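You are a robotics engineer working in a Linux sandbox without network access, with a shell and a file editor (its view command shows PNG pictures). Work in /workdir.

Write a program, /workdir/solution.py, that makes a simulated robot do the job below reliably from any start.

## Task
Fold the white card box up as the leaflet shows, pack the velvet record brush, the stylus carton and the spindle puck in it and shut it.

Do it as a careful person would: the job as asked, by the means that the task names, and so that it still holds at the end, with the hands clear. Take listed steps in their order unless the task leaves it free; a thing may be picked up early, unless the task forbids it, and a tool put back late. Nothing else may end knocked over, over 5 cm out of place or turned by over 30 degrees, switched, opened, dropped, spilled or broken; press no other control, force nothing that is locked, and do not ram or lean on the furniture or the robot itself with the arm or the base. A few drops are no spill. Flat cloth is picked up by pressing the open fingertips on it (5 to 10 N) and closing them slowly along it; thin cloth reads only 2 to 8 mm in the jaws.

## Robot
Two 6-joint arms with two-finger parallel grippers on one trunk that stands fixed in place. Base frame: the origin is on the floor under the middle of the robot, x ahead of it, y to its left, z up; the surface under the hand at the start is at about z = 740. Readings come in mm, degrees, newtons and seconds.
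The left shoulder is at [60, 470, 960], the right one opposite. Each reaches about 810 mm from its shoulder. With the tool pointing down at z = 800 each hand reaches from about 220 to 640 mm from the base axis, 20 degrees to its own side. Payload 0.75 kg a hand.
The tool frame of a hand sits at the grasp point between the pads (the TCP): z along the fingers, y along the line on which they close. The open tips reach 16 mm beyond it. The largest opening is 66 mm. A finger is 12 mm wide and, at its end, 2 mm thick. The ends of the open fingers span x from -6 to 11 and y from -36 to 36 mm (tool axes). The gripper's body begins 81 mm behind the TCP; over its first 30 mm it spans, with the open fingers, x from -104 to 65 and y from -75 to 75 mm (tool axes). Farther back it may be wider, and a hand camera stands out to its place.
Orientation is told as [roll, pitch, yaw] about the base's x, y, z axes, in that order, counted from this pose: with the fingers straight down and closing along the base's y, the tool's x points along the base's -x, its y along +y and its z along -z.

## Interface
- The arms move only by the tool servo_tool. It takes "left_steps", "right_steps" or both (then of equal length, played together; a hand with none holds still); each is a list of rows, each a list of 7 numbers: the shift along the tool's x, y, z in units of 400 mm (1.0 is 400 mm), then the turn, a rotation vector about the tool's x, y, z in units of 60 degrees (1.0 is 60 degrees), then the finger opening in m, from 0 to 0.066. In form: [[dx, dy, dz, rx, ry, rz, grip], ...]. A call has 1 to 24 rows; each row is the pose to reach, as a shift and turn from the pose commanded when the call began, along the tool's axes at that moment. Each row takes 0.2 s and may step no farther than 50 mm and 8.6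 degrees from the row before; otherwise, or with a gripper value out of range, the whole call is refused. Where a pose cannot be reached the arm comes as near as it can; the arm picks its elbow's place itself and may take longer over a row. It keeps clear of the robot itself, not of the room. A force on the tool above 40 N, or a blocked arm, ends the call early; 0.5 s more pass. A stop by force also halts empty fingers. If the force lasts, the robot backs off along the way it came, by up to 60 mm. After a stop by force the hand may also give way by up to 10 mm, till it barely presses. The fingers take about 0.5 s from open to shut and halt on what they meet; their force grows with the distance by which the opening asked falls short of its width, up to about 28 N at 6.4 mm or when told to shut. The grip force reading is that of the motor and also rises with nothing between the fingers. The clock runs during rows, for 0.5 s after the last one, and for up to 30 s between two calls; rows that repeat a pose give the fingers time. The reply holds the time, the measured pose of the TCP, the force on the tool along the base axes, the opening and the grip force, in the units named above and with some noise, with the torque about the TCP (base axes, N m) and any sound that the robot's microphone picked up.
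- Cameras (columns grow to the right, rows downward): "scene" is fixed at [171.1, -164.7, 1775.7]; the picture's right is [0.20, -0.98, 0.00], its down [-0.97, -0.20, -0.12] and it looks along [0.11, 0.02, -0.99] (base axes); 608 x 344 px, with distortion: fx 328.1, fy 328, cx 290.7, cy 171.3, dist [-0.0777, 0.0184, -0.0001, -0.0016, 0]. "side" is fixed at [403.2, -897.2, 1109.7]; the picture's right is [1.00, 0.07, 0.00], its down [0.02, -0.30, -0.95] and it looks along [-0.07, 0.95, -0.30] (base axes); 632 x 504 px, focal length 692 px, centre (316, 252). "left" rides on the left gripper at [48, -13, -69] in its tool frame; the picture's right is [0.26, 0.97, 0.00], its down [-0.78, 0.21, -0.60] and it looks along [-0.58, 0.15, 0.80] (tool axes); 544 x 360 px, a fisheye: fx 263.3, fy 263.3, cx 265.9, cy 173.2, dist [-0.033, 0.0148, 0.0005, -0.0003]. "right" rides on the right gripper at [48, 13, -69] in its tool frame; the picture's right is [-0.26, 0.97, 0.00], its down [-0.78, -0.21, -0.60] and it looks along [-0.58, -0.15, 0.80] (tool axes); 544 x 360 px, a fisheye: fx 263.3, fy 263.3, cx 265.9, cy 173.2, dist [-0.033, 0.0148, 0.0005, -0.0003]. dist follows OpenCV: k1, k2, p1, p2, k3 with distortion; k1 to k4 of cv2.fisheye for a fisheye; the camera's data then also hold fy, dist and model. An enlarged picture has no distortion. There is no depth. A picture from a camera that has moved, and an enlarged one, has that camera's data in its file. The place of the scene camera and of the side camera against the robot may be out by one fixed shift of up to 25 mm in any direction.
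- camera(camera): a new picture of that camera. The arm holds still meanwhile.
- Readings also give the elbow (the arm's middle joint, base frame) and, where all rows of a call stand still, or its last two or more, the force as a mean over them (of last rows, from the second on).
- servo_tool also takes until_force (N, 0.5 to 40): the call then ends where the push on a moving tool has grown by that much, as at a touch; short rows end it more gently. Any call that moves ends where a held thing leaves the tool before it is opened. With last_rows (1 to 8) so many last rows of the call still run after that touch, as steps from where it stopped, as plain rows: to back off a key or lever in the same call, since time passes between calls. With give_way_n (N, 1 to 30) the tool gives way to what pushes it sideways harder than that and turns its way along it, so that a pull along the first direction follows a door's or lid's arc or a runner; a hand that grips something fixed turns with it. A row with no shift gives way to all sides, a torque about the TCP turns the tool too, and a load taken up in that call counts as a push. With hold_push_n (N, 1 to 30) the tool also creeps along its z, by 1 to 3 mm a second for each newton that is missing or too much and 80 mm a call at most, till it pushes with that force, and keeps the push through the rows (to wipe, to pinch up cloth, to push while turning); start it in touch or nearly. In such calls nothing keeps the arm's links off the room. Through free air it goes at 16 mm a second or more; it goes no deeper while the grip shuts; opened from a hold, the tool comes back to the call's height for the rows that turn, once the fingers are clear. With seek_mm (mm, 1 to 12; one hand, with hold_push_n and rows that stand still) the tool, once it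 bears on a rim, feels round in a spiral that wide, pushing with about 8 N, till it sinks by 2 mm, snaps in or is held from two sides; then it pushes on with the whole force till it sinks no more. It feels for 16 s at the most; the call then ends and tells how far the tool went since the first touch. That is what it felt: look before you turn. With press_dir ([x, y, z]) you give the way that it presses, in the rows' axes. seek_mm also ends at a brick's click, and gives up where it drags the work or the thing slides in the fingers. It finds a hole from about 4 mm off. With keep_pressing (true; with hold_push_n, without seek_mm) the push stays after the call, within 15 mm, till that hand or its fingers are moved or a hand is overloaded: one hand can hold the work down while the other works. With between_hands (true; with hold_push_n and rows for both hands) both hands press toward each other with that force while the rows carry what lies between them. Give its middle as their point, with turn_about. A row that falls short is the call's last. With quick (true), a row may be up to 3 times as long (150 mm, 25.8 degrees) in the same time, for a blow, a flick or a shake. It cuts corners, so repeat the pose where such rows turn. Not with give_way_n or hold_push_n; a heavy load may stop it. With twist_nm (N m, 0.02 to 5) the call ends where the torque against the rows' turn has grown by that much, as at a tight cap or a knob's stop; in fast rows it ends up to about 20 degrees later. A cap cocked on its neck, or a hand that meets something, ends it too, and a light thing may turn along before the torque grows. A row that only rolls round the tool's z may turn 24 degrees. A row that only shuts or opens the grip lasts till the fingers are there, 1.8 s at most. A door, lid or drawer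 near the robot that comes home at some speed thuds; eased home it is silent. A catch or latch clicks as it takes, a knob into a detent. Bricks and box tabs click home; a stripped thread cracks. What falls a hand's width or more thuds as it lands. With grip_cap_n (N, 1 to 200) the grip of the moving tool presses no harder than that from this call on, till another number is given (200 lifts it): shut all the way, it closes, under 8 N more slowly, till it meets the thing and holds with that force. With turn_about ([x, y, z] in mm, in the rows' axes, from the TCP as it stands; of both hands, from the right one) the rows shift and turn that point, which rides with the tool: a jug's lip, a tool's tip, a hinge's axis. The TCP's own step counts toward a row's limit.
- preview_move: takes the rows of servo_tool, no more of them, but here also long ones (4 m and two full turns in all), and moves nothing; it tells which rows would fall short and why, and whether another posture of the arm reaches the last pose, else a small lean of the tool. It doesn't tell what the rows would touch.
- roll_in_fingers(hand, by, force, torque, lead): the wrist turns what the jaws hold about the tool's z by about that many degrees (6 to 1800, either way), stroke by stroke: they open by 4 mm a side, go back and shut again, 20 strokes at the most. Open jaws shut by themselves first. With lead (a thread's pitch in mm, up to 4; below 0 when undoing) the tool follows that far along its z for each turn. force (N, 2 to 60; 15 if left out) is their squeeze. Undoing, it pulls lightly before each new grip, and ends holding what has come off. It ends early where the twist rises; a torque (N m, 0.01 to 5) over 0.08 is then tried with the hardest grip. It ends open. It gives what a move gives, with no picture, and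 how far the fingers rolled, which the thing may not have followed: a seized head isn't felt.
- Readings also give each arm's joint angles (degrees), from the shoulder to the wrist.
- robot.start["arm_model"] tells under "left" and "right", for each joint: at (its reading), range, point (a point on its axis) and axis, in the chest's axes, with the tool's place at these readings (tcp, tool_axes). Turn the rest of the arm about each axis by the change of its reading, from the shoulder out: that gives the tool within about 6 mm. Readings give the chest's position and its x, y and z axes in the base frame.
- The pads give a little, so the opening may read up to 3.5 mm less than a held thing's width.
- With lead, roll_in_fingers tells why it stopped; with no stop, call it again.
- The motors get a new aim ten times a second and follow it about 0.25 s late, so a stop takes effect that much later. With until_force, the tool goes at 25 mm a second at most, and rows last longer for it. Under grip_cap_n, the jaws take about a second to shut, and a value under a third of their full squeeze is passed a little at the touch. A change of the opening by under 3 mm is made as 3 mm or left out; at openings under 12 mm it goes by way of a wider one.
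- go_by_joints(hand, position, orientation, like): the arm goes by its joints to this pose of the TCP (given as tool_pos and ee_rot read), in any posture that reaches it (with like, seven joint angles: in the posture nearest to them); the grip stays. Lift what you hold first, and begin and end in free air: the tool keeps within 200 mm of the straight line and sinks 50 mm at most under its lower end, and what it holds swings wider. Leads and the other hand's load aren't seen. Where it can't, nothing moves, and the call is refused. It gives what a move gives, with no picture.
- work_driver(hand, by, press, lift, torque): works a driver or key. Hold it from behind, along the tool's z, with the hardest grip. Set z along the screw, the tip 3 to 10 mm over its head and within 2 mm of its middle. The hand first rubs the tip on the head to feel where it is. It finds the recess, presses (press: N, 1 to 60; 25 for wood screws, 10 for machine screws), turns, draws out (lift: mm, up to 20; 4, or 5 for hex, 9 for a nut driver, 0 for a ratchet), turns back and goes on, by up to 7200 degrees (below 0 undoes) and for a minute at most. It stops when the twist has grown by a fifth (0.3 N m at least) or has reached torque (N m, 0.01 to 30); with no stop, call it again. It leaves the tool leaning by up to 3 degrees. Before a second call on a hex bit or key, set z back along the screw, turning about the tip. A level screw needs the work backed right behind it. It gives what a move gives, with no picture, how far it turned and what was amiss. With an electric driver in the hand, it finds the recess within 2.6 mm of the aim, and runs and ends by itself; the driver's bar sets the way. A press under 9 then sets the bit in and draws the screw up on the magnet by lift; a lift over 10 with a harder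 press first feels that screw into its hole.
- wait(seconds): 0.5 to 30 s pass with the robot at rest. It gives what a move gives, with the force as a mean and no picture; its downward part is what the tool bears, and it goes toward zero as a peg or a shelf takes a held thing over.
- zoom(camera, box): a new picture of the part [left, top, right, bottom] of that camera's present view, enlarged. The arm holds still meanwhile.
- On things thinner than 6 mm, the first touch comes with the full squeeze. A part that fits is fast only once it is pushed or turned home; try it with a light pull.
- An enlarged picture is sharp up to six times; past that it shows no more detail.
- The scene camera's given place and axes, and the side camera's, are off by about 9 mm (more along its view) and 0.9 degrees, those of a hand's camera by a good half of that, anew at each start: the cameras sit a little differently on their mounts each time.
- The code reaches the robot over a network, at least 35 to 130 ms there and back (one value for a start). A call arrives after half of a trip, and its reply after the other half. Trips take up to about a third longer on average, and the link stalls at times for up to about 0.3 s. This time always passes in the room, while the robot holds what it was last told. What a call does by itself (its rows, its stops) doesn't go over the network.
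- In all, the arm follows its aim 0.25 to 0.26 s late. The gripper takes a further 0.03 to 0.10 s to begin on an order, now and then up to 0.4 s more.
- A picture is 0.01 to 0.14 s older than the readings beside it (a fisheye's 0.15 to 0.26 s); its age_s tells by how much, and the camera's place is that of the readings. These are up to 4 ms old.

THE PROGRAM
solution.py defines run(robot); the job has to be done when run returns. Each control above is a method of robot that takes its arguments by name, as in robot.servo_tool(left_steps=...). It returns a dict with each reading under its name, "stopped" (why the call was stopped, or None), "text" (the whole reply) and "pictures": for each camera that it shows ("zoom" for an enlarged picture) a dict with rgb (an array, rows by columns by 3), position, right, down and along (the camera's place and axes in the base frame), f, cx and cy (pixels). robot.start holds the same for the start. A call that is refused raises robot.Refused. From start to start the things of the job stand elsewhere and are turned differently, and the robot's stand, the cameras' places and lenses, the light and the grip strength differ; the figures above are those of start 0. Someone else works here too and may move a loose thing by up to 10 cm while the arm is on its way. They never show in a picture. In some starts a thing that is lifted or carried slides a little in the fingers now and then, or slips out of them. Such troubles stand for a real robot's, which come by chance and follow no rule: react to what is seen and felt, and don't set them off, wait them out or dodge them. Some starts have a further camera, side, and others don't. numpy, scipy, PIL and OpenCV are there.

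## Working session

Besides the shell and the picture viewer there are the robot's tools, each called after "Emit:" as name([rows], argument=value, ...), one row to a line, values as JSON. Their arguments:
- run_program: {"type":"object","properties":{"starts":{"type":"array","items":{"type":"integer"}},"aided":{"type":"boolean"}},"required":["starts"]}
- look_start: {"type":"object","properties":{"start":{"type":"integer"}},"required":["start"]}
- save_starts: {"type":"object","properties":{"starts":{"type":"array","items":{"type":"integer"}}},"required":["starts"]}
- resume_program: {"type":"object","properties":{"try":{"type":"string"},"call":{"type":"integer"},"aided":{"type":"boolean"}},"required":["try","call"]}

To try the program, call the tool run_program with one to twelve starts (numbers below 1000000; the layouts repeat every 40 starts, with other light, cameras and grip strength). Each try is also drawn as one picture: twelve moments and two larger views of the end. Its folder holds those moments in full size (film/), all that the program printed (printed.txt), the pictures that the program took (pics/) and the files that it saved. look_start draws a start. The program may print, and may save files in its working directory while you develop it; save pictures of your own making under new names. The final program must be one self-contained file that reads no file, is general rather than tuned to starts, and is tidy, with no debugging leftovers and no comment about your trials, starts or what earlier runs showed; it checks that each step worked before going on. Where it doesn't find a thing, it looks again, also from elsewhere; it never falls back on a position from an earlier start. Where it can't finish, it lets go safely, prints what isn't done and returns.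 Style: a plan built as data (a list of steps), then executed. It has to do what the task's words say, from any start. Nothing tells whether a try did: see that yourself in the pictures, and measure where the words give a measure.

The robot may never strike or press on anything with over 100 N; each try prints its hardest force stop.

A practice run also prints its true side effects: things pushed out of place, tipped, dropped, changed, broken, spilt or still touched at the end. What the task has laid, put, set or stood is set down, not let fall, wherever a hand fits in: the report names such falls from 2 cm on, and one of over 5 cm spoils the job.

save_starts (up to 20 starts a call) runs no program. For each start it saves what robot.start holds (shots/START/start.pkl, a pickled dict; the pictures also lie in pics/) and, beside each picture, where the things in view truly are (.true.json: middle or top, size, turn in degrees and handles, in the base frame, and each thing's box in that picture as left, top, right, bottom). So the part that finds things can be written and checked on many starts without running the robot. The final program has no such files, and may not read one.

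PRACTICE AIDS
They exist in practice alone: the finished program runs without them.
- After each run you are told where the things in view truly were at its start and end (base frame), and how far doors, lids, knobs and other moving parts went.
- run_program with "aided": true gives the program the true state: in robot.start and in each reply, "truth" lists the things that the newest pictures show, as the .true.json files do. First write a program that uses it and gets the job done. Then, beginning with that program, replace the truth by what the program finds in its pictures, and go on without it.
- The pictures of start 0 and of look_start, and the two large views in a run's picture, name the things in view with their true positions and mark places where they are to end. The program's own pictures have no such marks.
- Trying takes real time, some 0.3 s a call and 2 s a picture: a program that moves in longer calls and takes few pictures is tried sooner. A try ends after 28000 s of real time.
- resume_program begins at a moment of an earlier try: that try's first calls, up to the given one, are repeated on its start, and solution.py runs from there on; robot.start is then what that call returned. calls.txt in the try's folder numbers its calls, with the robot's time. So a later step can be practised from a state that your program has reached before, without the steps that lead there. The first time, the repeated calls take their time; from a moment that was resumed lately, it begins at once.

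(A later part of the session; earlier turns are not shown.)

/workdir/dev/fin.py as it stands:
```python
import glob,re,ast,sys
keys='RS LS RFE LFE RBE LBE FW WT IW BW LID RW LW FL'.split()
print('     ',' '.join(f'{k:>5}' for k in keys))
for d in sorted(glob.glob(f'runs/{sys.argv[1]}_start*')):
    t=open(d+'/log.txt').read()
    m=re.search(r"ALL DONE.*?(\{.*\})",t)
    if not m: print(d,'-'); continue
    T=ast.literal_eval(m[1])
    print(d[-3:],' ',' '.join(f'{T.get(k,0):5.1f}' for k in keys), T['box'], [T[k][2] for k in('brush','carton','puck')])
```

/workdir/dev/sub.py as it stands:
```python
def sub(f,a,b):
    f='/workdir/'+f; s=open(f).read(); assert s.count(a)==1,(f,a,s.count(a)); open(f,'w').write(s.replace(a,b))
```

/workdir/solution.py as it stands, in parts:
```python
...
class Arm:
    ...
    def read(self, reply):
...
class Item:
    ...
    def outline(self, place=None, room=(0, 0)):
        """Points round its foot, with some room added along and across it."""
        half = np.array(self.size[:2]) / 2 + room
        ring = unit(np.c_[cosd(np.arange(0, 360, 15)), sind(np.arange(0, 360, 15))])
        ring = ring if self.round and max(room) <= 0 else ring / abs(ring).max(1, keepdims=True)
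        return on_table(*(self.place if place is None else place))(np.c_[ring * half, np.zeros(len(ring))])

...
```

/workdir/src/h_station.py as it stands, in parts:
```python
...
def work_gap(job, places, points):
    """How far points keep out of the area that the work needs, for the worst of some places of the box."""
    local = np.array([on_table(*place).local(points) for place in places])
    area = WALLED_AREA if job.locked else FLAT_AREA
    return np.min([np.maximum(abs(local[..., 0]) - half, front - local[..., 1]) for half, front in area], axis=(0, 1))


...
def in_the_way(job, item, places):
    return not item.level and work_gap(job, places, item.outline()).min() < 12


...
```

```bash
cd /workdir && cat src/*.py > solution.py; mkdir -p bak/src_115 && cp src/*.py bak/src_115/; python3 dev/fin.py 115; for d in runs/115_*; do echo $d $(grep -c 'glance.*not seen' $d/log.txt) $(grep -c 'glance' $d/log.txt) $(grep -c ' FAIL ' $d/log.txt); grep '^While' $d/log.txt | cut -c1-170; done; cat src/i_fold.py
```

```text
         RS    LS   RFE   LFE   RBE   LBE    FW    WT    IW    BW   LID    RW    LW    FL
150    90.3  90.3  89.6  89.6  89.5  92.6  89.5  87.0  92.3  87.6  92.7  95.2  93.4  87.1 (409, -3, 741, 0, 0) [753, 752, 751]
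350    90.0  90.0  89.6  89.6  89.5  92.1  89.5  90.9  88.3  87.6  92.4  96.8  92.8  87.3 (408, -5, 741, 0, 0) [753, 752, 751]
549    90.0  90.0  89.6  89.6  89.5  92.8  89.5  90.2  89.1  87.6  92.5  97.2  92.2  87.2 (405, -3, 741, -1, 0) [753, 752, 751]
550    90.0  90.0  89.6  89.6  89.5  93.2  89.5  90.4  88.9  87.6  92.5  90.4  91.9  87.2 (409, -2, 741, -3, 0) [753, 752, 751]
552    90.1  90.1  89.6  89.6  89.5  89.5  89.5  89.9  89.3  87.5  90.9  96.6  93.1  88.6 (408, -1, 741, -4, 0) [753, 752, 751]
559    90.3  90.0  89.6  89.6  89.5  89.5  89.5  90.5  88.8  87.6  92.4  93.9  90.7  87.3 (412, -19, 741, -1, 0) [753, 752, 751]
566    90.4  90.0  89.6  89.6  89.5  89.5  89.5  90.4  88.9  87.6  91.7  96.8  95.2  87.9 (418, -20, 741, -2, 0) [753, 752, 751]
569    90.2  91.2  89.6  89.6  89.5  89.5  89.5  90.0  89.3  87.6  91.4  94.2  93.4  88.2 (408, 2, 741, 0, 0) [753, 752, 751]
runs/115_start150 2 12 0
runs/115_start350 0 12 0
While trying to make room for folding: the fingers have missed the velvet record brush
runs/115_start549 2 20 0
While trying to make room for folding: the fingers have missed the stylus carton
runs/115_start550 0 8 0
runs/115_start552 0 6 0
runs/115_start559 0 6 0
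runs/115_start566 0 6 0
runs/115_start569 0 6 0


# ---------------------------------------------------------------- folding with one hand

SET_SHARE = 0.63                    # how much of a further bend a crease keeps
PRESS = 20.0
DWELL = 9.0                         # seconds for which a crease is held bent, so that it keeps more


def rim_in_hand(length, angle, inset, roll):
    """Where a panel's rim lies from the inner finger's end: across the jaws and up along them."""
    rim = np.array([length * cosd(angle) + inset, length * sind(angle) - CARD / 2])
    return rim @ [cosd(roll), sind(roll)], rim @ [-sind(roll), cosd(roll)]


def span_at(length, angle, inset, roll):
    """The span at which the outer finger holds a panel at this angle."""
    if angle - roll > 90:
        return (CARD / 2 * (1 + cosd(angle)) + inset * sind(angle)) / sind(angle - roll)
    across, up = rim_in_hand(length, angle, inset, roll)
    return across + CARD / 2 * sind(angle - roll) - 0.07 * max(up, 0)


@dataclass
class Pinch(Step):
    """Fold a panel up stroke by stroke, far beyond the angle at which it is to rest.

    The inner finger holds the card down beside the crease. The outer one sticks to the panel's rim
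    and takes it along while the hand rolls over the inner finger's end.
    """
    name: str
    rest: float                     # the least angle at which it is to rest
    bend: float                     # how far a stroke bends it at the most
    squeeze: float = None           # how far a last squeeze bends it, where the strokes are not enough
    deep: float = 44.0              # how far from the crease the inner finger stands for that
    flip: int = 1
    along: float = 0.0
    station: tuple = MAIN_STATION
    hand = "left"
    inset = 40.0

    @property
    def title(self):
        return f"fold the {self.name}"

    @property
    def length(self):
        return PANELS[self.name].length

    @property
    def ranges(self):
        return [{self.name: (0, 104)}] + [{ear: (-56, 8)} for ear in carried_by(self.name)[1:]]

    def angle(self, box):
        return max(box.angle[self.name], 0)

    def aim(self, crease, inset, z, roll, span, **rest):
        axes = crease.axes @ Ry(-roll) @ Rz(-90 * self.flip) @ DOWN
        return Aim(crease(-inset, self.along, z), axes, span, -self.flip, **rest)

    def poses(self, box):
        crease = box.crease(self.name)
        stages = [(4, 1.5, -2.7, WIDE), (4, 60, 0, WIDE), (4, 1.5, 30, WIDE)] + [(self.deep, 1.5, 45, 16)] * (self.bend > 90)
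        return [(self.hand, self.aim(crease, *stage)) for stage in stages]

    def done(self, job):
        return self.angle(job.box) >= job.enough(self.name, self.rest)

    def do(self, job):
        hand, more = self.hand, 0.0
        for _ in range(9):
            bring(job, self)
            job.watch(other(hand))
            job.approach(hand, self.aim(job.box.crease(self.name), min(self.inset, 20), 0, 0, WIDE), other(hand))
            squeezing, last = self.squeeze and self.angle(job.box) > 68, False
            try:
                if squeezing:
                    last = self.press_over(job, min(self.squeeze + more, self.squeeze + 6))
                else:
                    last = self.stroke(job, self.bend + more) and not self.squeeze
            except Trouble as trouble:
                print(f"A stroke on the {self.name} broke off: {trouble}")
            job.bends[self.name] += last
            for _ in range(3):
                with suppress(Trouble):
                    self.come_off(job)
                    break
            job.hover(hand, job.arms[hand].aim)
            job.look(*HANDS, ranges=self.ranges[:None if squeezing else 1])
            if self.done(job):
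                return
            more += last * min((self.rest + 2 - self.angle(job.box)) / SET_SHARE, 8)

    def set_on(self, job, deepest, roll):
        """Set the open hand astride the panel and press. Returns the crease as the hand has found it, and the inset."""
        angle, crease = self.angle(job.box), Box(job.box.place).crease(self.name)
        inset = min(WIDE - self.length * cosd(angle) - CARD / 2 * sind(angle) - 4.3, deepest)
        job.press(self.hand, self.aim(crease, inset, CARD / 2, roll, WIDE), PRESS)
        u, along, z = crease.local(job.arms[self.hand].aim.point)
        return crease.child((0, along - self.along, z), np.eye(3)), -u

    def come_off(self, job):
        """Roll the fingers upright before the push ends, for a rolled one may take the card along.

        They open on the way: opened wide at once, the outer one would catch on the panel's rim and lever it back.
        """
        arm, crease = job.arms[self.hand], Box(job.box.place).crease(self.name)
        level = self.aim(crease, 0, 0, 0, WIDE)
        erect = level.axes[:, 2] @ arm.aim.axes[:, 2]
        held = replace(arm.aim.seen_as(level), span=arm.opening, grip=None, push=-0.8 * PRESS * (erect < cosd(10)) * Z)
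        eased = min(max(self.length * cosd(65) - crease.local(held.point)[0] * erect, held.span + 4), WIDE)
        opening = [replace(held, span=span) for span in np.linspace(held.span, eased, int((eased - held.span) / 6) + 2)]
        upright = replace(level, point=held.point, push=held.push)
        job.arms.move(self.hand, *opening, rest=0)
        job.arms.move(self.hand, replace(held.toward(upright, 0.85), span=WIDE, grip=None),
                      upright.moved(8 * Z, push=np.zeros(3)), grip_cap_n=200)
        arm.bias[:] = 0

    def stroke(self, job, goal):
        """Returns whether the stroke was to reach the goal."""
        arms, hand, length, start = job.arms, self.hand, self.length, self.angle(job.box)
        first, last, cap, short = (-2.7, 30, 10, 8) if start < 10 else (0, 45, 7, 5)
        crease, inset = self.set_on(job, self.inset, first)
        push, up = crease.axes @ [-4, 0, -PRESS], rim_in_hand(length, start, inset, first)[1]
        path = []
        for roll in np.linspace(first, last, int((last - first) / 2.9) + 1):
            angle = roll + np.degrees(np.arcsin(min((up + inset * sind(roll) + CARD / 2 * cosd(roll)) / length, 0.9999)))
            span = span_at(length, angle, inset, roll)
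            path.append(self.aim(crease, inset, 1.2 * sind(roll), roll, span, grip=span - short,
                                 push=push - 0.7 * cap * sind(roll) * Z))
            if angle > goal:
                break
        arms.move(hand, path[0], rest=3, grip_cap_n=cap)
        arms.move(hand, *path[1:], rest=0)
        if inset > 19 and goal > max(angle, 125) and span > span_at(length, goal - 6, inset, roll):
            spans = np.linspace(span, span_at(length, goal, inset, roll), int(span / 5) + 2)[1:]
            arms.move(hand, *(self.aim(crease, inset, 1.2 * sind(roll), roll, s, grip=s - 4, push=push) for s in spans),
                      rest=3, grip_cap_n=16)
            arms.wait(DWELL)
            angle = goal
        return angle >= goal

    def press_over(self, job, goal):
        """Lean the outer finger on the upright panel and squeeze it down."""
        arms, hand = job.arms, self.hand
        crease, inset = self.set_on(job, self.deep, 0)

        def rolled(span, inward=2, **rest):
            return self.aim(crease, inset, 1.2 * sind(45), 45, span, push=crease.axes @ [-inward, 0, -PRESS], **rest)

        half_way = span_at(self.length, 136, inset, 45)
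        arms.move(hand, rolled(WIDE), swing=4)
        arms.move(hand, *map(rolled, np.linspace(WIDE, half_way, 8)[1:]), rest=2)
        slid_to = -crease.local(arms[hand].now(rolled(half_way)).point)[0]
        end = span_at(self.length, goal, min(inset, slid_to + 1), 45) - 1
        spans = end + 2 + (half_way - end - 2) * 0.75 ** np.arange(1, 12)
        arms.move(hand, *(rolled(span, 3, grip=end) for span in spans), grip_cap_n=20)
        arms.wait(DWELL)
        return True


@dataclass
class Curl(Pinch):
    """Bend the front wall's far end up a little, so that a finger gets under it."""
    hand = "right"
    inset = 3.5
    ranges = [{"wall top": (0, 18)}]

    def angle(self, box):
        return max(box.angle["wall top"] + box.angle["inner wall"], 0)


# ---------------------------------------------------------------- folding with both hands

def hold_down(job, hand, where, force=16.0, flat=True):
    """Keep the box still with a fingertip at the aim that where(box) gives."""
    job.approach(hand, where(job.box), other(hand), height=120)
    job.press(hand, where(job.box), force, flat)


@dataclass
class Ear(Step):
    """Turn an ear in while the other hand holds the card down: first swept round, then squeezed against its side."""
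    name: str
    rest: float                     # the least angle at which it is to rest
    bend: float
    station = MAIN_STATION

    def __post_init__(self):
        self.title, self.ranges = f"turn the {self.name} in", [{self.name: (-56, 104)}]
        self.sx, self.sy = np.sign(PANELS[self.name].crease)
        self.hand = "left" if self.sy > 0 else "right"

    def holder(self, box):
        y, heading = (-115, 80) if self.sy > 0 else (45, -80)
        return fingertip(box.frame(0, y, CARD), box.frame.axes @ Rz(heading) @ Ry(-22) @ DOWN)

    def aim(self, box, angle, finger, radius=38.0, span=WIDE, squeezing=False):
        """The inner (1) or the outer finger (-1) on the ear's outside; squeezing, the outer one backs the side wall."""
        x, y = 87 - radius * sind(angle) + 1.5 * cosd(angle), 78.2 + radius * cosd(angle) + 1.5 * sind(angle)
        axes = box.frame.axes @ Rx(-20 * self.sy) @ Rz(90 * self.sy) @ DOWN
        return Aim(box.frame(self.sx * x, self.sy * y, 11), axes, span - x * squeezing, finger * self.sx * self.sy, 1)

    def poses(self, box):
        aims = [self.aim(box, -56, -1, 50), self.aim(box, 95, -1), self.aim(box, 20, 1, 42), self.aim(box, 125, 1),
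                self.aim(box, self.bend, 1, span=88.5, squeezing=True)]
        return [(self.hand, aim) for aim in aims] + [(other(self.hand), self.holder(box))]

    def done(self, job):
        return job.box.angle[self.name] >= job.enough(self.name, self.rest)

    def do(self, job):
        hand, bend, side = self.hand, self.bend, PANELS[self.name].parent
        job.watch(hand)
        hold_down(job, other(hand), self.holder)
        job.approach(hand, self.aim(job.box, 0, -1))
        for _ in range(5):
            start = job.box.angle[self.name]
            squeezed = start > 35
            if squeezed:
                self.squeeze(job, bend)
                moved = {self.name: (start - 8, 104)}
            else:
                self.sweep(job)
                moved = {side: (min(job.box.angle[side], 90) - 3, job.box.angle[side] + 1), self.name: (start - 8, 64)}
            job.bends[self.name] += squeezed
            job.hover(hand, job.arms[hand].aim)
            job.look(hand, ranges=[moved])
            if self.done(job):
                break
            bend = min(bend + squeezed * (self.rest + 3 - job.box.angle[self.name]) / SET_SHARE, 170)
        job.let_go(other(hand))

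    def sweep(self, job):
        box, start = job.box, min(job.box.angle[self.name], 0)
        job.travel(self.hand, self.aim(box, min(start - 22, -56), -1, 50))
        job.arms.move(self.hand, *(self.aim(box, angle, -1) for angle in np.linspace(start, 95, 7)), step=8)
        job.arms.move(self.hand, *(self.aim(box, angle, -1) for angle in (70, 45, 22)), step=12)

    def squeeze(self, job, bend):
        arms, hand, box, start = job.arms, self.hand, job.box, job.box.angle[self.name]

        def between(angle, side):
            return self.aim(box, angle, 1, span=side, squeezing=True)

        job.travel(hand, self.aim(box, start - 27, 1, 42))
        arms.settle(hand)
        arms.move(hand, *(self.aim(box, angle, 1) for angle in np.linspace(start, 125, 5)), step=8)
        arms.move(hand, *(between(125, side) for side in np.linspace(114, 90, 4)))
        arms.move(hand, *(between(angle, 88.5) for angle in np.linspace(125, bend, 6)[1:]), step=4, rest=10, grip_cap_n=14)
        arms.move(hand, *(between(angle, 90) for angle in (145, 130, 115, 100)),
                  self.aim(box, 85, 1), self.aim(box, 66, 1), step=10, grip_cap_n=200)


class FrontWall(Step):
    """Raise the front wall, roll its far end over the ears, squeeze it until the tabs click and press its top level.

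    Of two creases in a row the softer one takes all the bend, so the finger always pushes close to the one that is to bend.
    """

    title = "roll the front wall over the ears"
    station = MAIN_STATION
    ranges = [{"front wall": (0, 90), "wall top": (0, 90)}]
    RAISED = [{"front wall": (0, 60), "wall top": (0, 27)}]
    HOME = {"front wall": 89.5, "wall top": 87, "inner wall": 92.5,
            **dict.fromkeys(("right side", "left side", "right front ear", "left front ear"), 89.5)}
    PUSH = [(10, 44), (22, 44), (35, 44), (50, 44), (65, 40), (80, 32), (95, 24)]       # wall, lean of the finger
    # the inner finger's way round the wall's upper crease and its distance from it, span, push
    ROLL = [(28, 16, 50, 12), (52, 16, 46, 12), (76, 16.5, 40, 13), (98, 17, 34, 15), (112, 17.5, 28, 17)]
    DOWN_INSIDE = [(117, 32, 33, 5), (121, 42, 42, 3), (135, 43, 34, 3)]

    @staticmethod
    def holder(box):
        return fingertip(box.frame(0, 40, CARD), box.frame.axes @ Rx(-32) @ DOWN)

    @staticmethod
    def astride(box, y, z, span, lean=0, finger=1, **rest):
        return Aim(box.frame(0, y, z), box.frame.axes @ Rx(lean) @ DOWN, span, finger, **rest)

    def under_rim(self, box, wall, curl, push=0.0):
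        """The back of the shut fingers under the rim of the wall's curled end."""
        end = box.folded({"front wall": wall, "wall top": 0, "inner wall": curl}).panel("inner wall")
        y, z = box.frame.local(end(PANELS["inner wall"].length, 0, -CARD / 2))[1:]
        return self.astride(box, y + 2, max(z - 12, 3), 0, 40, push=push * box.frame.axes[:, 1])

    def behind(self, box, wall, lean, span=0.0, finger=1):
        """A finger's end on the outside of the wall itself."""
        y, z = box.frame.local(box.folded({"front wall": wall}).panel("front wall")(45, 0, -CARD))[1:]
        return self.astride(box, y, z, span, lean, finger)

    def over_top(self, box, angle, radius, span, push):
        """The inner finger pressing the end of the upright wall round its upper crease."""
        y, z = box.frame.local(box.folded({"front wall": 90}).crease("wall top").origin)[1:]
        return self.astride(box, y + radius * sind(angle), z + radius * cosd(angle), span,
                            push=push * box.frame.axes @ [0, max(cosd(angle + 12), 0.15), -sind(angle + 12)])

    @staticmethod
    def on_top(box):
        """The ends of the shut fingers across the top of the rolled wall."""
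        return Aim(box.frame(0, -76, WALL_TOP), box.frame.axes @ Rz(90) @ DOWN)

    def poses(self, box):
        aims = [self.under_rim(box, 0, 10).moved(-25 * Y), self.behind(box, *self.PUSH[0]).moved(-9 * Y),
                self.astride(box, -41, 54, 56), self.astride(box, -62, 14, 21, -6), self.on_top(box)]
        return [("right", aim) for aim in aims] + [("left", self.holder(box))]

    @staticmethod
    def curl(box):
        return box.angle["wall top"] + box.angle["inner wall"]

    def done(self, job):
        return job.box.angle["front wall"] > 83 and self.curl(job.box) > 168

    def do(self, job):
        job.watch("right")
        hold_down(job, "left", self.holder, 22)
        job.look("right", held=True)
        if job.box.angle["front wall"] < 30 and self.curl(job.box) < 60:
            self.lift(job)
        if self.curl(job.box) < 60:
            self.roll_over(job)
        else:
            self.push_up(job)
        self.squeeze_home(job)
        job.let_go("left")
        if job.arms.heard.count("click") < 2:
            raise Trouble("the tabs have not clicked home")
        for name, angle in self.HOME.items():
            job.tracker.expect(name, angle, 0.2)
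        job.locked.update(self.HOME)
        job.watch(*HANDS)
        job.look(*HANDS)
        job.press("right", self.on_top(job.box), 18, flat=False)
        job.arms.wait(3)
        job.let_go("right")

    def lift(self, job):
        """Lift the wall by its end until the finger gets under the wall itself, and push it upright."""
        arms, box = job.arms, job.box
        start, curl, back = box.angle["front wall"], self.curl(box), box.frame.axes[:, 1]
        job.travel("right", self.under_rim(box, start, curl).moved(-16 * back))
        arms.settle("right")
        rise = [(start, curl), (start + 3, curl + 10), (max(start, 16), curl + 15), (32, curl + 20)]
        push = [self.behind(box, *stage) for stage in self.PUSH]
        arms.move("right", *(self.under_rim(box, *stage, 3) for stage in rise), push[0].moved(-9 * back), step=6, rest=0)
        arms.move("right", *push, step=7, rest=5)
        arms.move("right", *push[:2:-1], push[3].moved(-55 * back), step=14)
        job.hover("right", Aim(box.frame(-75, -90, 0), box.frame.axes @ DOWN), 170)
        job.look("right", ranges=self.RAISED, held=True)
        if job.box.angle["front wall"] < 30:
            raise Trouble("the front wall has not come up")

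    def roll_over(self, job):
        arms, box = job.arms, job.box
        start, back = box.angle["front wall"], box.frame.axes[:, 1]
        push = [self.behind(box, start, 44), *(self.behind(box, *stage) for stage in self.PUSH if stage[0] > start + 5)]
        job.travel("right", push[0].moved(-45 * back))
        arms.move("right", *push, step=10, rest=0)
        top = replace(self.over_top(box, 2, 14, 0, 0), push=2 * back)
        arms.move("right", *(replace(top, span=span) for span in np.linspace(0, 50, 9)), step=5, swing=4)
        arms.move("right", *(self.over_top(box, *stage) for stage in self.ROLL), step=4, rest=4)
        arms.move("right", *(self.over_top(box, *stage) for stage in self.DOWN_INSIDE), step=4)

    def push_up(self, job):
        """Raise a wall whose end is bent well over: the outer finger behind it, the inner one above that end."""
        arms, box, start = job.arms, job.box, min(job.box.angle["front wall"], 80)
        first = self.behind(box, start, 40, WIDE, -1).moved(box.frame.axes @ [0, -10, 0])
        job.travel("right", first.moved(-50 * first.axes[:, 2]))
        arms.move("right", first, *(self.behind(box, wall, 40, WIDE, -1) for wall in np.linspace(start, 89, 5)), step=7)
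        arms.move("right", *(self.behind(box, 89, *stage, -1) for stage in ((35, 56), (28, 51), (15, 46), (4, 45))), step=4, swing=3)
        arms.move("right", *(self.over_top(box, *stage) for stage in self.DOWN_INSIDE[1:]), step=4)

    def squeeze_home(self, job):
        """Squeeze the doubled wall and rock the hand: one way lifts the tabs over the floor, the other drives them in."""
        arms, box = job.arms, job.box

        def squeezing(lean, span, grip=0):
            return self.astride(box, -83.3, 15, span, lean, -1, grip=grip)

        arms.move("right", self.astride(box, -56, 17, 28, -2), self.astride(box, -62, 14, 21, -6), step=4)
        arms.heard = ""
        arms.move("right", squeezing(-6, 17), rest=3, grip_cap_n=200)
        for stroke in range(5):
            if stroke and arms["right"].opening < 11:
                arms.move("right", squeezing(-6, 13, 13), squeezing(7, 13, 13), swing=4)
            for lean in (7, -7):
                arms.move("right", squeezing(lean, arms["right"].opening), swing=3, rest=3)
            if arms.heard.count("click") > 1:
                break
        arms.move("right", self.astride(box, -90, 15, 30, 0, -1), rest=3)
        arms.move("right", arms["right"].aim.moved(80 * Z))
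```

```bash
cd /workdir && cat > /tmp/e.py <<'E'
exec(open('dev/sub.py').read())
sub('src/h_station.py','''    return not item.level and work_gap(job, places, item.outline()).min() < 12
''','''    packed = item.level and job.locked
    return not packed and work_gap(job, places, item.outline()).min() < 12
''')
E
python3 /tmp/e.py; cat src/*.py > solution.py; python3 -m py_compile solution.py; python3 -m pyflakes solution.py 2>&1 | head; sed -n '1,62p' src/g_items.py; mkdir -p bak/src_116 && cp src/*.py bak/src_116/
```

```text
python3.13: No module named pyflakes
# ---------------------------------------------------------------- carrying the things

SEARCH = np.array(list(product((270, 430, 590), range(-430, 100, 120))))       # places to look at for a lost item


def take_stock(job):
    """Find the box with the scene camera and, as long as it lies flat, chart the table. Returns the view."""
    view = job.overview()
    if job.match([view], (), [[], FAR_OFF], ROUGH) and max(job.box.angle.values()) < 4:
        job.chart_room(view)
    return view


def notice(job, item, view, middle, reach):
    """Take the place of an item from a view, if that shows it."""
    place = item.find(view, job.room, middle, reach)
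    if place is None:
        return False
    item.level = CARD * (abs(job.box.frame.local(on_table(*place).origin)[:2]) < 80).all()
    if item.level:
        finer = item.find(view, job.room, place, 60, item.level)
        place = place if finer is None else finer
    if item.place is not None:
        place[2] = item.place[2] + wrap(place[2] - item.place[2], 180)
    item.place = place
    return True


def vantage(job, place):
    """An aim from which the right hand's camera looks down on a place, or None."""
    aims = (gaze("right", np.r_[place[:2], TABLE], Rz(yaw) @ Ry(pitch) @ DOWN, 330)
            for pitch, yaw in product((15, 0, -15, -30), (45, 0, 90, -45, 135)))
    return next((aim for aim in aims if job.possible("right", aim, 10) and aim.point[0] > PLATE_FRONT + 50), None)


def glance(job, item, place, reach):
    """Look down on a place. Returns whether the item is seen within a reach of it."""
    aim = vantage(job, place)
    if aim is None:
        return False
    job.travel("right", aim)
    return notice(job, item, job.shoot("right"), place, reach)


def spot(job, item, overview=None):
    """Find an item anywhere, first where the scene camera seems to show it. Only a look straight at it counts."""
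    middle = SEARCH.mean(0)
    hints = [hint for hint in (item.find(overview or take_stock(job), job.room, middle, 380), item.place) if hint is not None]
    last = hints[-1][:2] if hints else middle
    for place in hints + sorted([*SEARCH, job.box.place], key=lambda place: np.linalg.norm(place[:2] - last)):
        if glance(job, item, place, 230) and (np.linalg.norm(item.place[:2] - place[:2]) < 50 or glance(job, item, item.place, 90)):
            return
    item.place = None
    raise Trouble(f"the {item.name} is not seen")


def sight(job, item, aim):
    """Find an item with the right hand drawn back from an aim at it. Returns whether it lies where it was expected."""
    before = item.place
    job.hover("right", aim.moved(aim.axes @ [10, 0, -80]), 75)
```

Emit:
run_program(starts=[610,611,612,613,614,615,616,617,618,619])

```text
start 610: the program ran to its end; ended at 1506 s after 665 calls; force stops 0; side effects: none; picture: runs/116_start610/film.png
truly, at the start (base frame, mm): white card box middle [359.0, -11.0, 741.0], turned 42.0 degrees; velvet record brush middle [295.0, -237.0, 750.0], turned 29.0 degrees; white card box inside top [358.0, -9.0, 743.0], turned 42.0 degrees; stylus carton middle [544.0, -277.0, 749.0], turned 14.0 degrees; spindle puck middle [389.0, -318.0, 748.0], turned -33.0 degrees; white card box back wall middle [287.0, 70.0, 741.0], turned to -0.0 degrees (shut 90.0, open 0.0); white card box left side middle [275.0, -86.0, 741.0], turned to 0.0 degrees (shut 90.0, open 0.0); white card box left back ear middle [203.0, -5.0, 741.0], turned to 0.0 degrees (shut 90.0, open 0.0); white card box lid middle [218.0, 147.0, 741.0], turned to -0.0 degrees (shut 90.0, open 0.0); white card box right side middle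 [444.0, 65.0, 741.0], turned to -0.0 degrees (shut 90.0, open 0.0); white card box front wall middle [431.0, -91.0, 741.0], turned to -0.0 degrees (shut 90.0, open 0.0); white card box right back ear middle [372.0, 145.0, 741.0], turned to 0.0 degrees (shut 90.0, open 0.0); white card box left lid wing middle [140.0, 82.0, 741.0], turned to 0.0 degrees (shut 90.0, open 0.0); white card box left front ear middle [346.0, -166.0, 741.0], turned to -0.0 degrees (shut 90.0, open 0.0); white card box wall top middle [451.0, -114.0, 741.0], turned to -0.0 degrees (shut 90.0, open 0.0); white card box right lid wing middle [293.0, 218.0, 741.0], turned to 0.0 degrees (shut 90.0, open 0.0)
truly, at the end (base frame, mm): white card box middle [398.0, -7.0, 741.0], turned -1.0 degrees; velvet record brush middle [383.0, 7.0, 753.0], turned 179.0 degrees; white card box inside top [398.0, -6.0, 743.0], turned -1.0 degrees; stylus carton middle [365.0, -42.0, 752.0], turned -91.0 degrees; spindle puck middle [425.0, -45.0, 751.0], turned -125.0 degrees; white card box wall top middle [396.0, -86.0, 795.0], turned to 89.5 degrees (shut 90.0, open 0.0); white card box left front ear middle [339.0, -85.0, 768.0], turned to 89.6 degrees (shut 90.0, open 0.0); white card box front wall middle [396.0, -89.0, 768.0], turned to 89.5 degrees (shut 90.0, open 0.0); white card box left back ear middle [342.0, 72.0, 768.0], turned to 89.5 degrees (shut 90.0, open 0.0); white card box back wall middle [399.0, 75.0, 768.0], turned to 87.6 degrees (shut 90.0, open 0.0); white card box inner wall middle [396.0, -82.0, 768.0], turned to 89.7 degrees (shut 90.0, open 0.0); white card box lid flap middle [396.0, -78.0, 772.0], turned to 87.3 degrees (shut 90.0, open 0.0); white card box right front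 ear middle [453.0, -87.0, 768.0], turned to 89.6 degrees (shut 90.0, open 0.0); white card box right back ear middle [456.0, 70.0, 768.0], turned to 89.5 degrees (shut 90.0, open 0.0)
truly, parts that move: white card box back wall turns from 90 (shut) to 0 (open) degrees: -0 at the start, -0.1 to 90.5 on the way, 87.6 at the end; white card box left side turns from 90 (shut) to 0 (open) degrees: 0 at the start, 0 to 153.2 on the way, 90 at the end; white card box left back ear turns from 90 (shut) to 0 (open) degrees: 0 at the start, -53.4 to 167.8 on the way, 89.5 at the end; white card box lid turns from 90 (shut) to 0 (open) degrees: -0 at the start, -0.1 to 92.5 on the way, 92.5 at the end; white card box right side turns from 90 (shut) to 0 (open) degrees: -0 at the start, -0 to 153.1 on the way, 90 at the end; white card box front wall turns from 90 (shut) to 0 (open) degrees: -0 at the start, -0.1 to 90.5 on the way, 89.5 at the end; white card box right back ear turns from 90 (shut) to 0 (open) degrees: 0 at the start, -52.9 to 166.4 on the way, 89.5 at the end; white card box left lid wing turns from 90 (shut) to 0 (open) degrees: 0 at the start, 0 to 158 on the way, 93.6 at the end
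The box is folded, packed and shut.

start 611: the program ran to its end; ended at 1640 s after 695 calls; force stops 0; side effects: none; picture: runs/116_start611/film.png
truly, at the start (base frame, mm): white card box middle [419.0, 193.0, 741.0], turned 18.0 degrees; velvet record brush middle [451.0, -108.0, 750.0], turned -24.0 degrees; white card box inside top [419.0, 194.0, 743.0], turned 18.0 degrees; stylus carton middle [443.0, -251.0, 749.0], turned -100.0 degrees; spindle puck middle [327.0, -74.0, 748.0], turned -29.0 degrees; white card box left side middle [311.0, 158.0, 741.0], turned to 0.0 degrees (shut 90.0, open 0.0); white card box back wall middle [386.0, 296.0, 741.0], turned to -0.0 degrees (shut 90.0, open 0.0); white card box front wall middle [452.0, 90.0, 741.0], turned to -0.0 degrees (shut 90.0, open 0.0); white card box left back ear middle [279.0, 261.0, 741.0], turned to 0.0 degrees (shut 90.0, open 0.0); white card box left front ear middle [344.0, 56.0, 741.0], turned to -0.0 degrees (shut 90.0, open 0.0); white card box wall top middle [461.0, 61.0, 741.0], turned to -0.0 degrees (shut 90.0, open 0.0); white card box right side middle [527.0, 227.0, 741.0], turned to -0.0 degrees (shut 90.0, open 0.0); white card box inner wall middle [470.0, 33.0, 741.0], turned to -0.0 degrees (shut 90.0, open 0.0); white card box right back ear middle [494.0, 329.0, 741.0], turned to 0.0 degrees (shut 90.0, open 0.0); white card box right front ear middle [559.0, 124.0, 741.0], turned to -0.0 degrees (shut 90.0, open 0.0); white card box lid middle [355.0, 394.0, 741.0], turned to -0.0 degrees (shut 90.0, open 0.0)
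truly, at the end (base frame, mm): white card box middle [403.0, -5.0, 741.0], turned -3.0 degrees; velvet record brush middle [384.0, 10.0, 753.0], turned -3.0 degrees; white card box inside top [404.0, -3.0, 743.0], turned -3.0 degrees; stylus carton middle [374.0, -42.0, 752.0], turned -93.0 degrees; spindle puck middle [429.0, -43.0, 751.0], turned -122.0 degrees; patching spool middle [446.0, -740.0, 767.0], turned -90.0 degrees; white card box wall top middle [400.0, -84.0, 795.0], turned to 90.5 degrees (shut 90.0, open 0.0); white card box left back ear middle [350.0, 76.0, 768.0], turned to 89.5 degrees (shut 90.0, open 0.0); white card box back wall middle [407.0, 77.0, 768.0], turned to 87.6 degrees (shut 90.0, open 0.0); white card box left front ear middle [343.0, -81.0, 768.0], turned to 89.6 degrees (shut 90.0, open 0.0); white card box front wall middle [400.0, -87.0, 768.0], turned to 89.5 degrees (shut 90.0, open 0.0); white card box inner wall middle [400.0, -80.0, 768.0], turned to 88.7 degrees (shut 90.0, open 0.0); white card box lid flap middle [400.0, -75.0, 772.0], turned to 87.3 degrees (shut 90.0, open 0.0); white card box right front ear middle [457.0, -86.0, 768.0], turned to 89.6 degrees (shut 90.0, open 0.0); white card box right back ear middle [464.0, 71.0, 768.0], turned to 89.5 degrees (shut 90.0, open 0.0)
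truly, parts that move: white card box left side turns from 90 (shut) to 0 (open) degrees: 0 at the start, 0 to 152.5 on the way, 90.1 at the end; white card box back wall turns from 90 (shut) to 0 (open) degrees: -0 at the start, -0.2 to 90.5 on the way, 87.6 at the end; white card box front wall turns from 90 (shut) to 0 (open) degrees: -0 at the start, -0.1 to 90.5 on the way, 89.5 at the end; white card box left back ear turns from 90 (shut) to 0 (open) degrees: 0 at the start, -44.2 to 167.2 on the way, 89.5 at the end; white card box left front ear turns from 90 (shut) to 0 (open) degrees: -0 at the start, -43.8 to 159 on the way, 89.6 at the end; white card box wall top turns from 90 (shut) to 0 (open) degrees: -0 at the start, -0.1 to 98 on the way, 90.5 at the end; white card box right side turns from 90 (shut) to 0 (open) degrees: -0 at the start, -0 to 158.1 on the way, 90 at the end; white card box inner wall turns from 90 (shut) to 0 (open) degrees: -0 at the start, -0 to 109.5 on the way, 88.7 at the end
The box is folded, packed and shut.

start 612: the program ran to its end; ended at 1606 s after 707 calls; force stops 0; side effects: none; picture: runs/116_start612/film.png
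truly, at the start (base frame, mm): white card box middle [309.0, 153.0, 741.0], turned -18.0 degrees; velvet record brush middle [485.0, 9.0, 750.0], turned 16.0 degrees; white card box inside top [310.0, 154.0, 743.0], turned -18.0 degrees; stylus carton middle [310.0, -146.0, 749.0], turned -72.0 degrees; spindle puck middle [459.0, -60.0, 748.0], turned 5.0 degrees; white card box inner wall middle [258.0, -7.0, 741.0], turned to -0.0 degrees (shut 90.0, open 0.0); white card box right front ear middle [384.0, 16.0, 741.0], turned to -0.0 degrees (shut 90.0, open 0.0); white card box wall top middle [267.0, 21.0, 741.0], turned to -0.0 degrees (shut 90.0, open 0.0); white card box back wall middle [342.0, 256.0, 741.0], turned to -0.0 degrees (shut 90.0, open 0.0); white card box front wall middle [276.0, 50.0, 741.0], turned to -0.0 degrees (shut 90.0, open 0.0); white card box right back ear middle [450.0, 221.0, 741.0], turned to 0.0 degrees (shut 90.0, open 0.0); white card box right side middle [417.0, 118.0, 741.0], turned to -0.0 degrees (shut 90.0, open 0.0); white card box lid middle [374.0, 354.0, 741.0], turned to 0.0 degrees (shut 90.0, open 0.0); white card box right lid wing middle [472.0, 326.0, 741.0], turned to 0.0 degrees (shut 90.0, open 0.0); white card box left back ear middle [234.0, 290.0, 741.0], turned to 0.0 degrees (shut 90.0, open 0.0); white card box left side middle [201.0, 187.0, 741.0], turned to -0.0 degrees (shut 90.0, open 0.0)
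truly, at the end (base frame, mm): white card box middle [403.0, -7.0, 741.0], turned -1.0 degrees; velvet record brush middle [386.0, 12.0, 753.0], turned -2.0 degrees; white card box inside top [403.0, -5.0, 743.0], turned -1.0 degrees; stylus carton middle [371.0, -38.0, 752.0], turned -92.0 degrees; spindle puck middle [430.0, -41.0, 751.0], turned 98.0 degrees; patching spool middle [346.0, -690.0, 767.0], turned -90.0 degrees; notions tin middle [476.0, -670.0, 757.0], turned -90.0 degrees; white card box wall top middle [401.0, -85.0, 794.0], turned to 94.8 degrees (shut 90.0, open 0.0); white card box left front ear middle [344.0, -84.0, 768.0], turned to 89.6 degrees (shut 90.0, open 0.0); white card box front wall middle [401.0, -88.0, 768.0], turned to 89.5 degrees (shut 90.0, open 0.0); white card box left back ear middle [347.0, 73.0, 768.0], turned to 89.5 degrees (shut 90.0, open 0.0); white card box inner wall middle [401.0, -81.0, 768.0], turned to 84.4 degrees (shut 90.0, open 0.0); white card box back wall middle [405.0, 76.0, 768.0], turned to 87.7 degrees (shut 90.0, open 0.0); white card box lid flap middle [401.0, -77.0, 771.0], turned to 87.0 degrees (shut 90.0, open 0.0); box leaflet middle [660.0, 194.0, 873.0], turned -87.0 degrees; white card box right front ear middle [458.0, -86.0, 768.0], turned to 89.6 degrees (shut 90.0, open 0.0)
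truly, parts that move: white card box inner wall turns from 90 (shut) to 0 (open) degrees: -0 at the start, -0 to 109.8 on the way, 84.4 at the end; white card box right front ear turns from 90 (shut) to 0 (open) degrees: -0 at the start, -61.4 to 158.4 on the way, 89.6 at the end; white card box wall top turns from 90 (shut) to 0 (open) degrees: -0 at the start, -0.1 to 98.1 on the way, 94.8 at the end; white card box back wall turns from 90 (shut) to 0 (open) degrees: -0 at the start, -0.5 to 90.5 on the way, 87.7 at the end; white card box front wall turns from 90 (shut) to 0 (open) degrees: -0 at the start, -0.1 to 90.5 on the way, 89.5 at the end; white card box right back ear turns from 90 (shut) to 0 (open) degrees: 0 at the start, -61.4 to 167.2 on the way, 89.5 at the end; white card box right side turns from 90 (shut) to 0 (open) degrees: -0 at the start, -0 to 154.8 on the way, 90 at the end; white card box lid turns from 90 (shut) to 0 (open) degrees: 0 at the start, -0.3 to 92.8 on the way, 92.8 at the end
While trying to pack the spindle puck: the fingers have missed the spindle puck
The box is folded, packed and shut.

start 613: the program ran to its end; ended at 1661 s after 710 calls; force stops 0; side effects: none; picture: runs/116_start613/film.png
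truly, at the start (base frame, mm): white card box middle [264.0, 130.0, 741.0], turned -29.0 degrees; velvet record brush middle [351.0, -274.0, 750.0], turned 15.0 degrees; white card box inside top [265.0, 131.0, 743.0], turned -29.0 degrees; stylus carton middle [291.0, -150.0, 749.0], turned 78.0 degrees; spindle puck middle [468.0, -54.0, 748.0], turned -162.0 degrees; white card box right back ear middle [415.0, 168.0, 741.0], turned to 0.0 degrees (shut 90.0, open 0.0); white card box right side middle [363.0, 74.0, 741.0], turned to -0.0 degrees (shut 90.0, open 0.0); white card box back wall middle [317.0, 224.0, 741.0], turned to -0.0 degrees (shut 90.0, open 0.0); white card box right lid wing middle [458.0, 267.0, 741.0], turned to 0.0 degrees (shut 90.0, open 0.0); white card box right front ear middle [310.0, -19.0, 741.0], turned to -0.0 degrees (shut 90.0, open 0.0); white card box lid middle [367.0, 314.0, 741.0], turned to 0.0 degrees (shut 90.0, open 0.0); box leaflet middle [657.0, 118.0, 873.0], turned -89.0 degrees; white card box front wall middle [211.0, 35.0, 741.0], turned to -0.0 degrees (shut 90.0, open 0.0); white card box left back ear middle [218.0, 279.0, 741.0], turned to 0.0 degrees (shut 90.0, open 0.0); white card box left side middle [165.0, 185.0, 741.0], turned to -0.0 degrees (shut 90.0, open 0.0); white card box wall top middle [197.0, 9.0, 741.0], turned to -0.0 degrees (shut 90.0, open 0.0)
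truly, at the end (base frame, mm): white card box middle [404.0, -1.0, 741.0], turned 0.0 degrees; velvet record brush middle [386.0, 15.0, 753.0], turned 0.0 degrees; white card box inside top [404.0, 0.0, 743.0], turned 0.0 degrees; stylus carton middle [374.0, -41.0, 752.0], turned 90.0 degrees; spindle puck middle [434.0, -37.0, 751.0], turned -71.0 degrees; patching spool middle [296.0, -740.0, 767.0], turned -90.0 degrees; notions tin middle [426.0, -720.0, 757.0], turned -90.0 degrees; white card box wall top middle [403.0, -80.0, 794.0], turned to 94.0 degrees (shut 90.0, open 0.0); white card box left back ear middle [347.0, 78.0, 768.0], turned to 89.5 degrees (shut 90.0, open 0.0); white card box front wall middle [403.0, -83.0, 768.0], turned to 89.5 degrees (shut 90.0, open 0.0); white card box back wall middle [404.0, 82.0, 768.0], turned to 87.6 degrees (shut 90.0, open 0.0); white card box inner wall middle [403.0, -76.0, 768.0], turned to 85.2 degrees (shut 90.0, open 0.0); white card box lid flap middle [403.0, -71.0, 774.0], turned to 87.9 degrees (shut 90.0, open 0.0); white card box right front ear middle [460.0, -80.0, 768.0], turned to 89.6 degrees (shut 90.0, open 0.0); white card box right back ear middle [461.0, 77.0, 768.0], turned to 89.5 degrees (shut 90.0, open 0.0)
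truly, parts that move: white card box right back ear turns from 90 (shut) to 0 (open) degrees: 0 at the start, -67.9 to 168.9 on the way, 89.5 at the end; white card box right side turns from 90 (shut) to 0 (open) degrees: -0 at the start, -0 to 157.1 on the way, 90.4 at the end; white card box back wall turns from 90 (shut) to 0 (open) degrees: -0 at the start, -0.2 to 90.5 on the way, 87.6 at the end; white card box right lid wing turns from 90 (shut) to 0 (open) degrees: 0 at the start, 0 to 164.6 on the way, 98.2 at the end; white card box right front ear turns from 90 (shut) to 0 (open) degrees: -0 at the start, -67.9 to 162.3 on the way, 89.6 at the end; white card box lid turns from 90 (shut) to 0 (open) degrees: 0 at the start, -0.2 to 91.8 on the way, 91.8 at the end; white card box front wall turns from 90 (shut) to 0 (open) degrees: -0 at the start, -0.1 to 90.5 on the way, 89.5 at the end; white card box left back ear turns from 90 (shut) to 0 (open) degrees: 0 at the start, -66.2 to 168 on the way, 89.5 at the end
While trying to pack the spindle puck: the fingers have missed the spindle puck
The box is folded, packed and shut.

start 614: the program ran to its end; ended at 1597 s after 711 calls; force stops 0; side effects: none; picture: runs/116_start614/film.png
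truly, at the start (base frame, mm): white card box middle [478.0, 121.0, 741.0], turned -16.0 degrees; velvet record brush middle [591.0, -186.0, 750.0], turned -13.0 degrees; white card box inside top [479.0, 122.0, 743.0], turned -16.0 degrees; stylus carton middle [346.0, -117.0, 749.0], turned 26.0 degrees; spindle puck middle [391.0, -295.0, 748.0], turned -156.0 degrees; white card box left front ear middle [340.0, 49.0, 741.0], turned to -0.0 degrees (shut 90.0, open 0.0); white card box left side middle [370.0, 153.0, 741.0], turned to -0.0 degrees (shut 90.0, open 0.0); white card box front wall middle [448.0, 17.0, 741.0], turned to -0.0 degrees (shut 90.0, open 0.0); white card box wall top middle [439.0, -12.0, 741.0], turned to -0.0 degrees (shut 90.0, open 0.0); white card box inner wall middle [431.0, -40.0, 741.0], turned to -0.0 degrees (shut 90.0, open 0.0); white card box left back ear middle [400.0, 256.0, 741.0], turned to 0.0 degrees (shut 90.0, open 0.0); white card box back wall middle [509.0, 225.0, 741.0], turned to -0.0 degrees (shut 90.0, open 0.0); white card box right front ear middle [556.0, -14.0, 741.0], turned to -0.0 degrees (shut 90.0, open 0.0); white card box right side middle [587.0, 89.0, 741.0], turned to -0.0 degrees (shut 90.0, open 0.0); white card box left lid wing middle [441.0, 355.0, 741.0], turned to 0.0 degrees (shut 90.0, open 0.0); white card box right back ear middle [617.0, 192.0, 741.0], turned to 0.0 degrees (shut 90.0, open 0.0)
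truly, at the end (base frame, mm): white card box middle [402.0, -4.0, 741.0], turned -1.0 degrees; velvet record brush middle [383.0, 12.0, 753.0], turned -2.0 degrees; white card box inside top [402.0, -2.0, 743.0], turned -1.0 degrees; stylus carton middle [371.0, -41.0, 752.0], turned 89.0 degrees; spindle puck middle [433.0, -39.0, 751.0], turned 112.0 degrees; white card box wall top middle [400.0, -82.0, 795.0], turned to 90.2 degrees (shut 90.0, open 0.0); white card box left front ear middle [343.0, -81.0, 768.0], turned to 89.6 degrees (shut 90.0, open 0.0); white card box front wall middle [400.0, -85.0, 768.0], turned to 89.5 degrees (shut 90.0, open 0.0); white card box lid flap middle [400.0, -74.0, 777.0], turned to 88.7 degrees (shut 90.0, open 0.0); white card box inner wall middle [400.0, -78.0, 768.0], turned to 89.1 degrees (shut 90.0, open 0.0); white card box left back ear middle [347.0, 76.0, 768.0], turned to 89.5 degrees (shut 90.0, open 0.0); white card box back wall middle [404.0, 79.0, 768.0], turned to 87.5 degrees (shut 90.0, open 0.0); white card box right front ear middle [457.0, -83.0, 768.0], turned to 89.6 degrees (shut 90.0, open 0.0); patching spool middle [446.0, -790.0, 767.0], turned -90.0 degrees
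truly, parts that move: white card box left front ear turns from 90 (shut) to 0 (open) degrees: -0 at the start, -47.3 to 159 on the way, 89.6 at the end; white card box left side turns from 90 (shut) to 0 (open) degrees: -0 at the start, -0 to 151.5 on the way, 90.1 at the end; white card box front wall turns from 90 (shut) to 0 (open) degrees: -0 at the start, -0.1 to 90.5 on the way, 89.5 at the end; white card box wall top turns from 90 (shut) to 0 (open) degrees: -0 at the start, -0.1 to 97.8 on the way, 90.2 at the end; white card box inner wall turns from 90 (shut) to 0 (open) degrees: -0 at the start, -0 to 110.9 on the way, 89.1 at the end; white card box left back ear turns from 90 (shut) to 0 (open) degrees: 0 at the start, -47.2 to 167 on the way, 89.5 at the end; white card box back wall turns from 90 (shut) to 0 (open) degrees: -0 at the start, -0.8 to 90.5 on the way, 87.5 at the end; white card box right front ear turns from 90 (shut) to 0 (open) degrees: -0 at the start, -69.6 to 159.4 on the way, 89.6 at the end
The box is folded, packed and shut.

start 615: the program ran to its end; ended at 1639 s after 727 calls; force stops 0; side effects: none; picture: runs/116_start615/film.png
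truly, at the start (base frame, mm): white card box middle [410.0, 167.0, 741.0], turned -19.0 degrees; velvet record brush middle [597.0, -169.0, 750.0], turned 117.0 degrees; white card box inside top [410.0, 168.0, 743.0], turned -19.0 degrees; stylus carton middle [402.0, -95.0, 749.0], turned -61.0 degrees; spindle puck middle [516.0, -55.0, 748.0], turned 7.0 degrees; white card box left side middle [303.0, 203.0, 741.0], turned to -0.0 degrees (shut 90.0, open 0.0); white card box left front ear middle [268.0, 101.0, 741.0], turned to -0.0 degrees (shut 90.0, open 0.0); white card box front wall middle [375.0, 64.0, 741.0], turned to -0.0 degrees (shut 90.0, open 0.0); white card box wall top middle [366.0, 36.0, 741.0], turned to -0.0 degrees (shut 90.0, open 0.0); white card box inner wall middle [356.0, 8.0, 741.0], turned to -0.0 degrees (shut 90.0, open 0.0); white card box left back ear middle [337.0, 305.0, 741.0], turned to 0.0 degrees (shut 90.0, open 0.0); white card box back wall middle [444.0, 269.0, 741.0], turned to -0.0 degrees (shut 90.0, open 0.0); white card box right side middle [517.0, 131.0, 741.0], turned to -0.0 degrees (shut 90.0, open 0.0); white card box right front ear middle [483.0, 29.0, 741.0], turned to -0.0 degrees (shut 90.0, open 0.0); white card box right back ear middle [551.0, 233.0, 741.0], turned to 0.0 degrees (shut 90.0, open 0.0); white card box left lid wing middle [381.0, 403.0, 741.0], turned to 0.0 degrees (shut 90.0, open 0.0)
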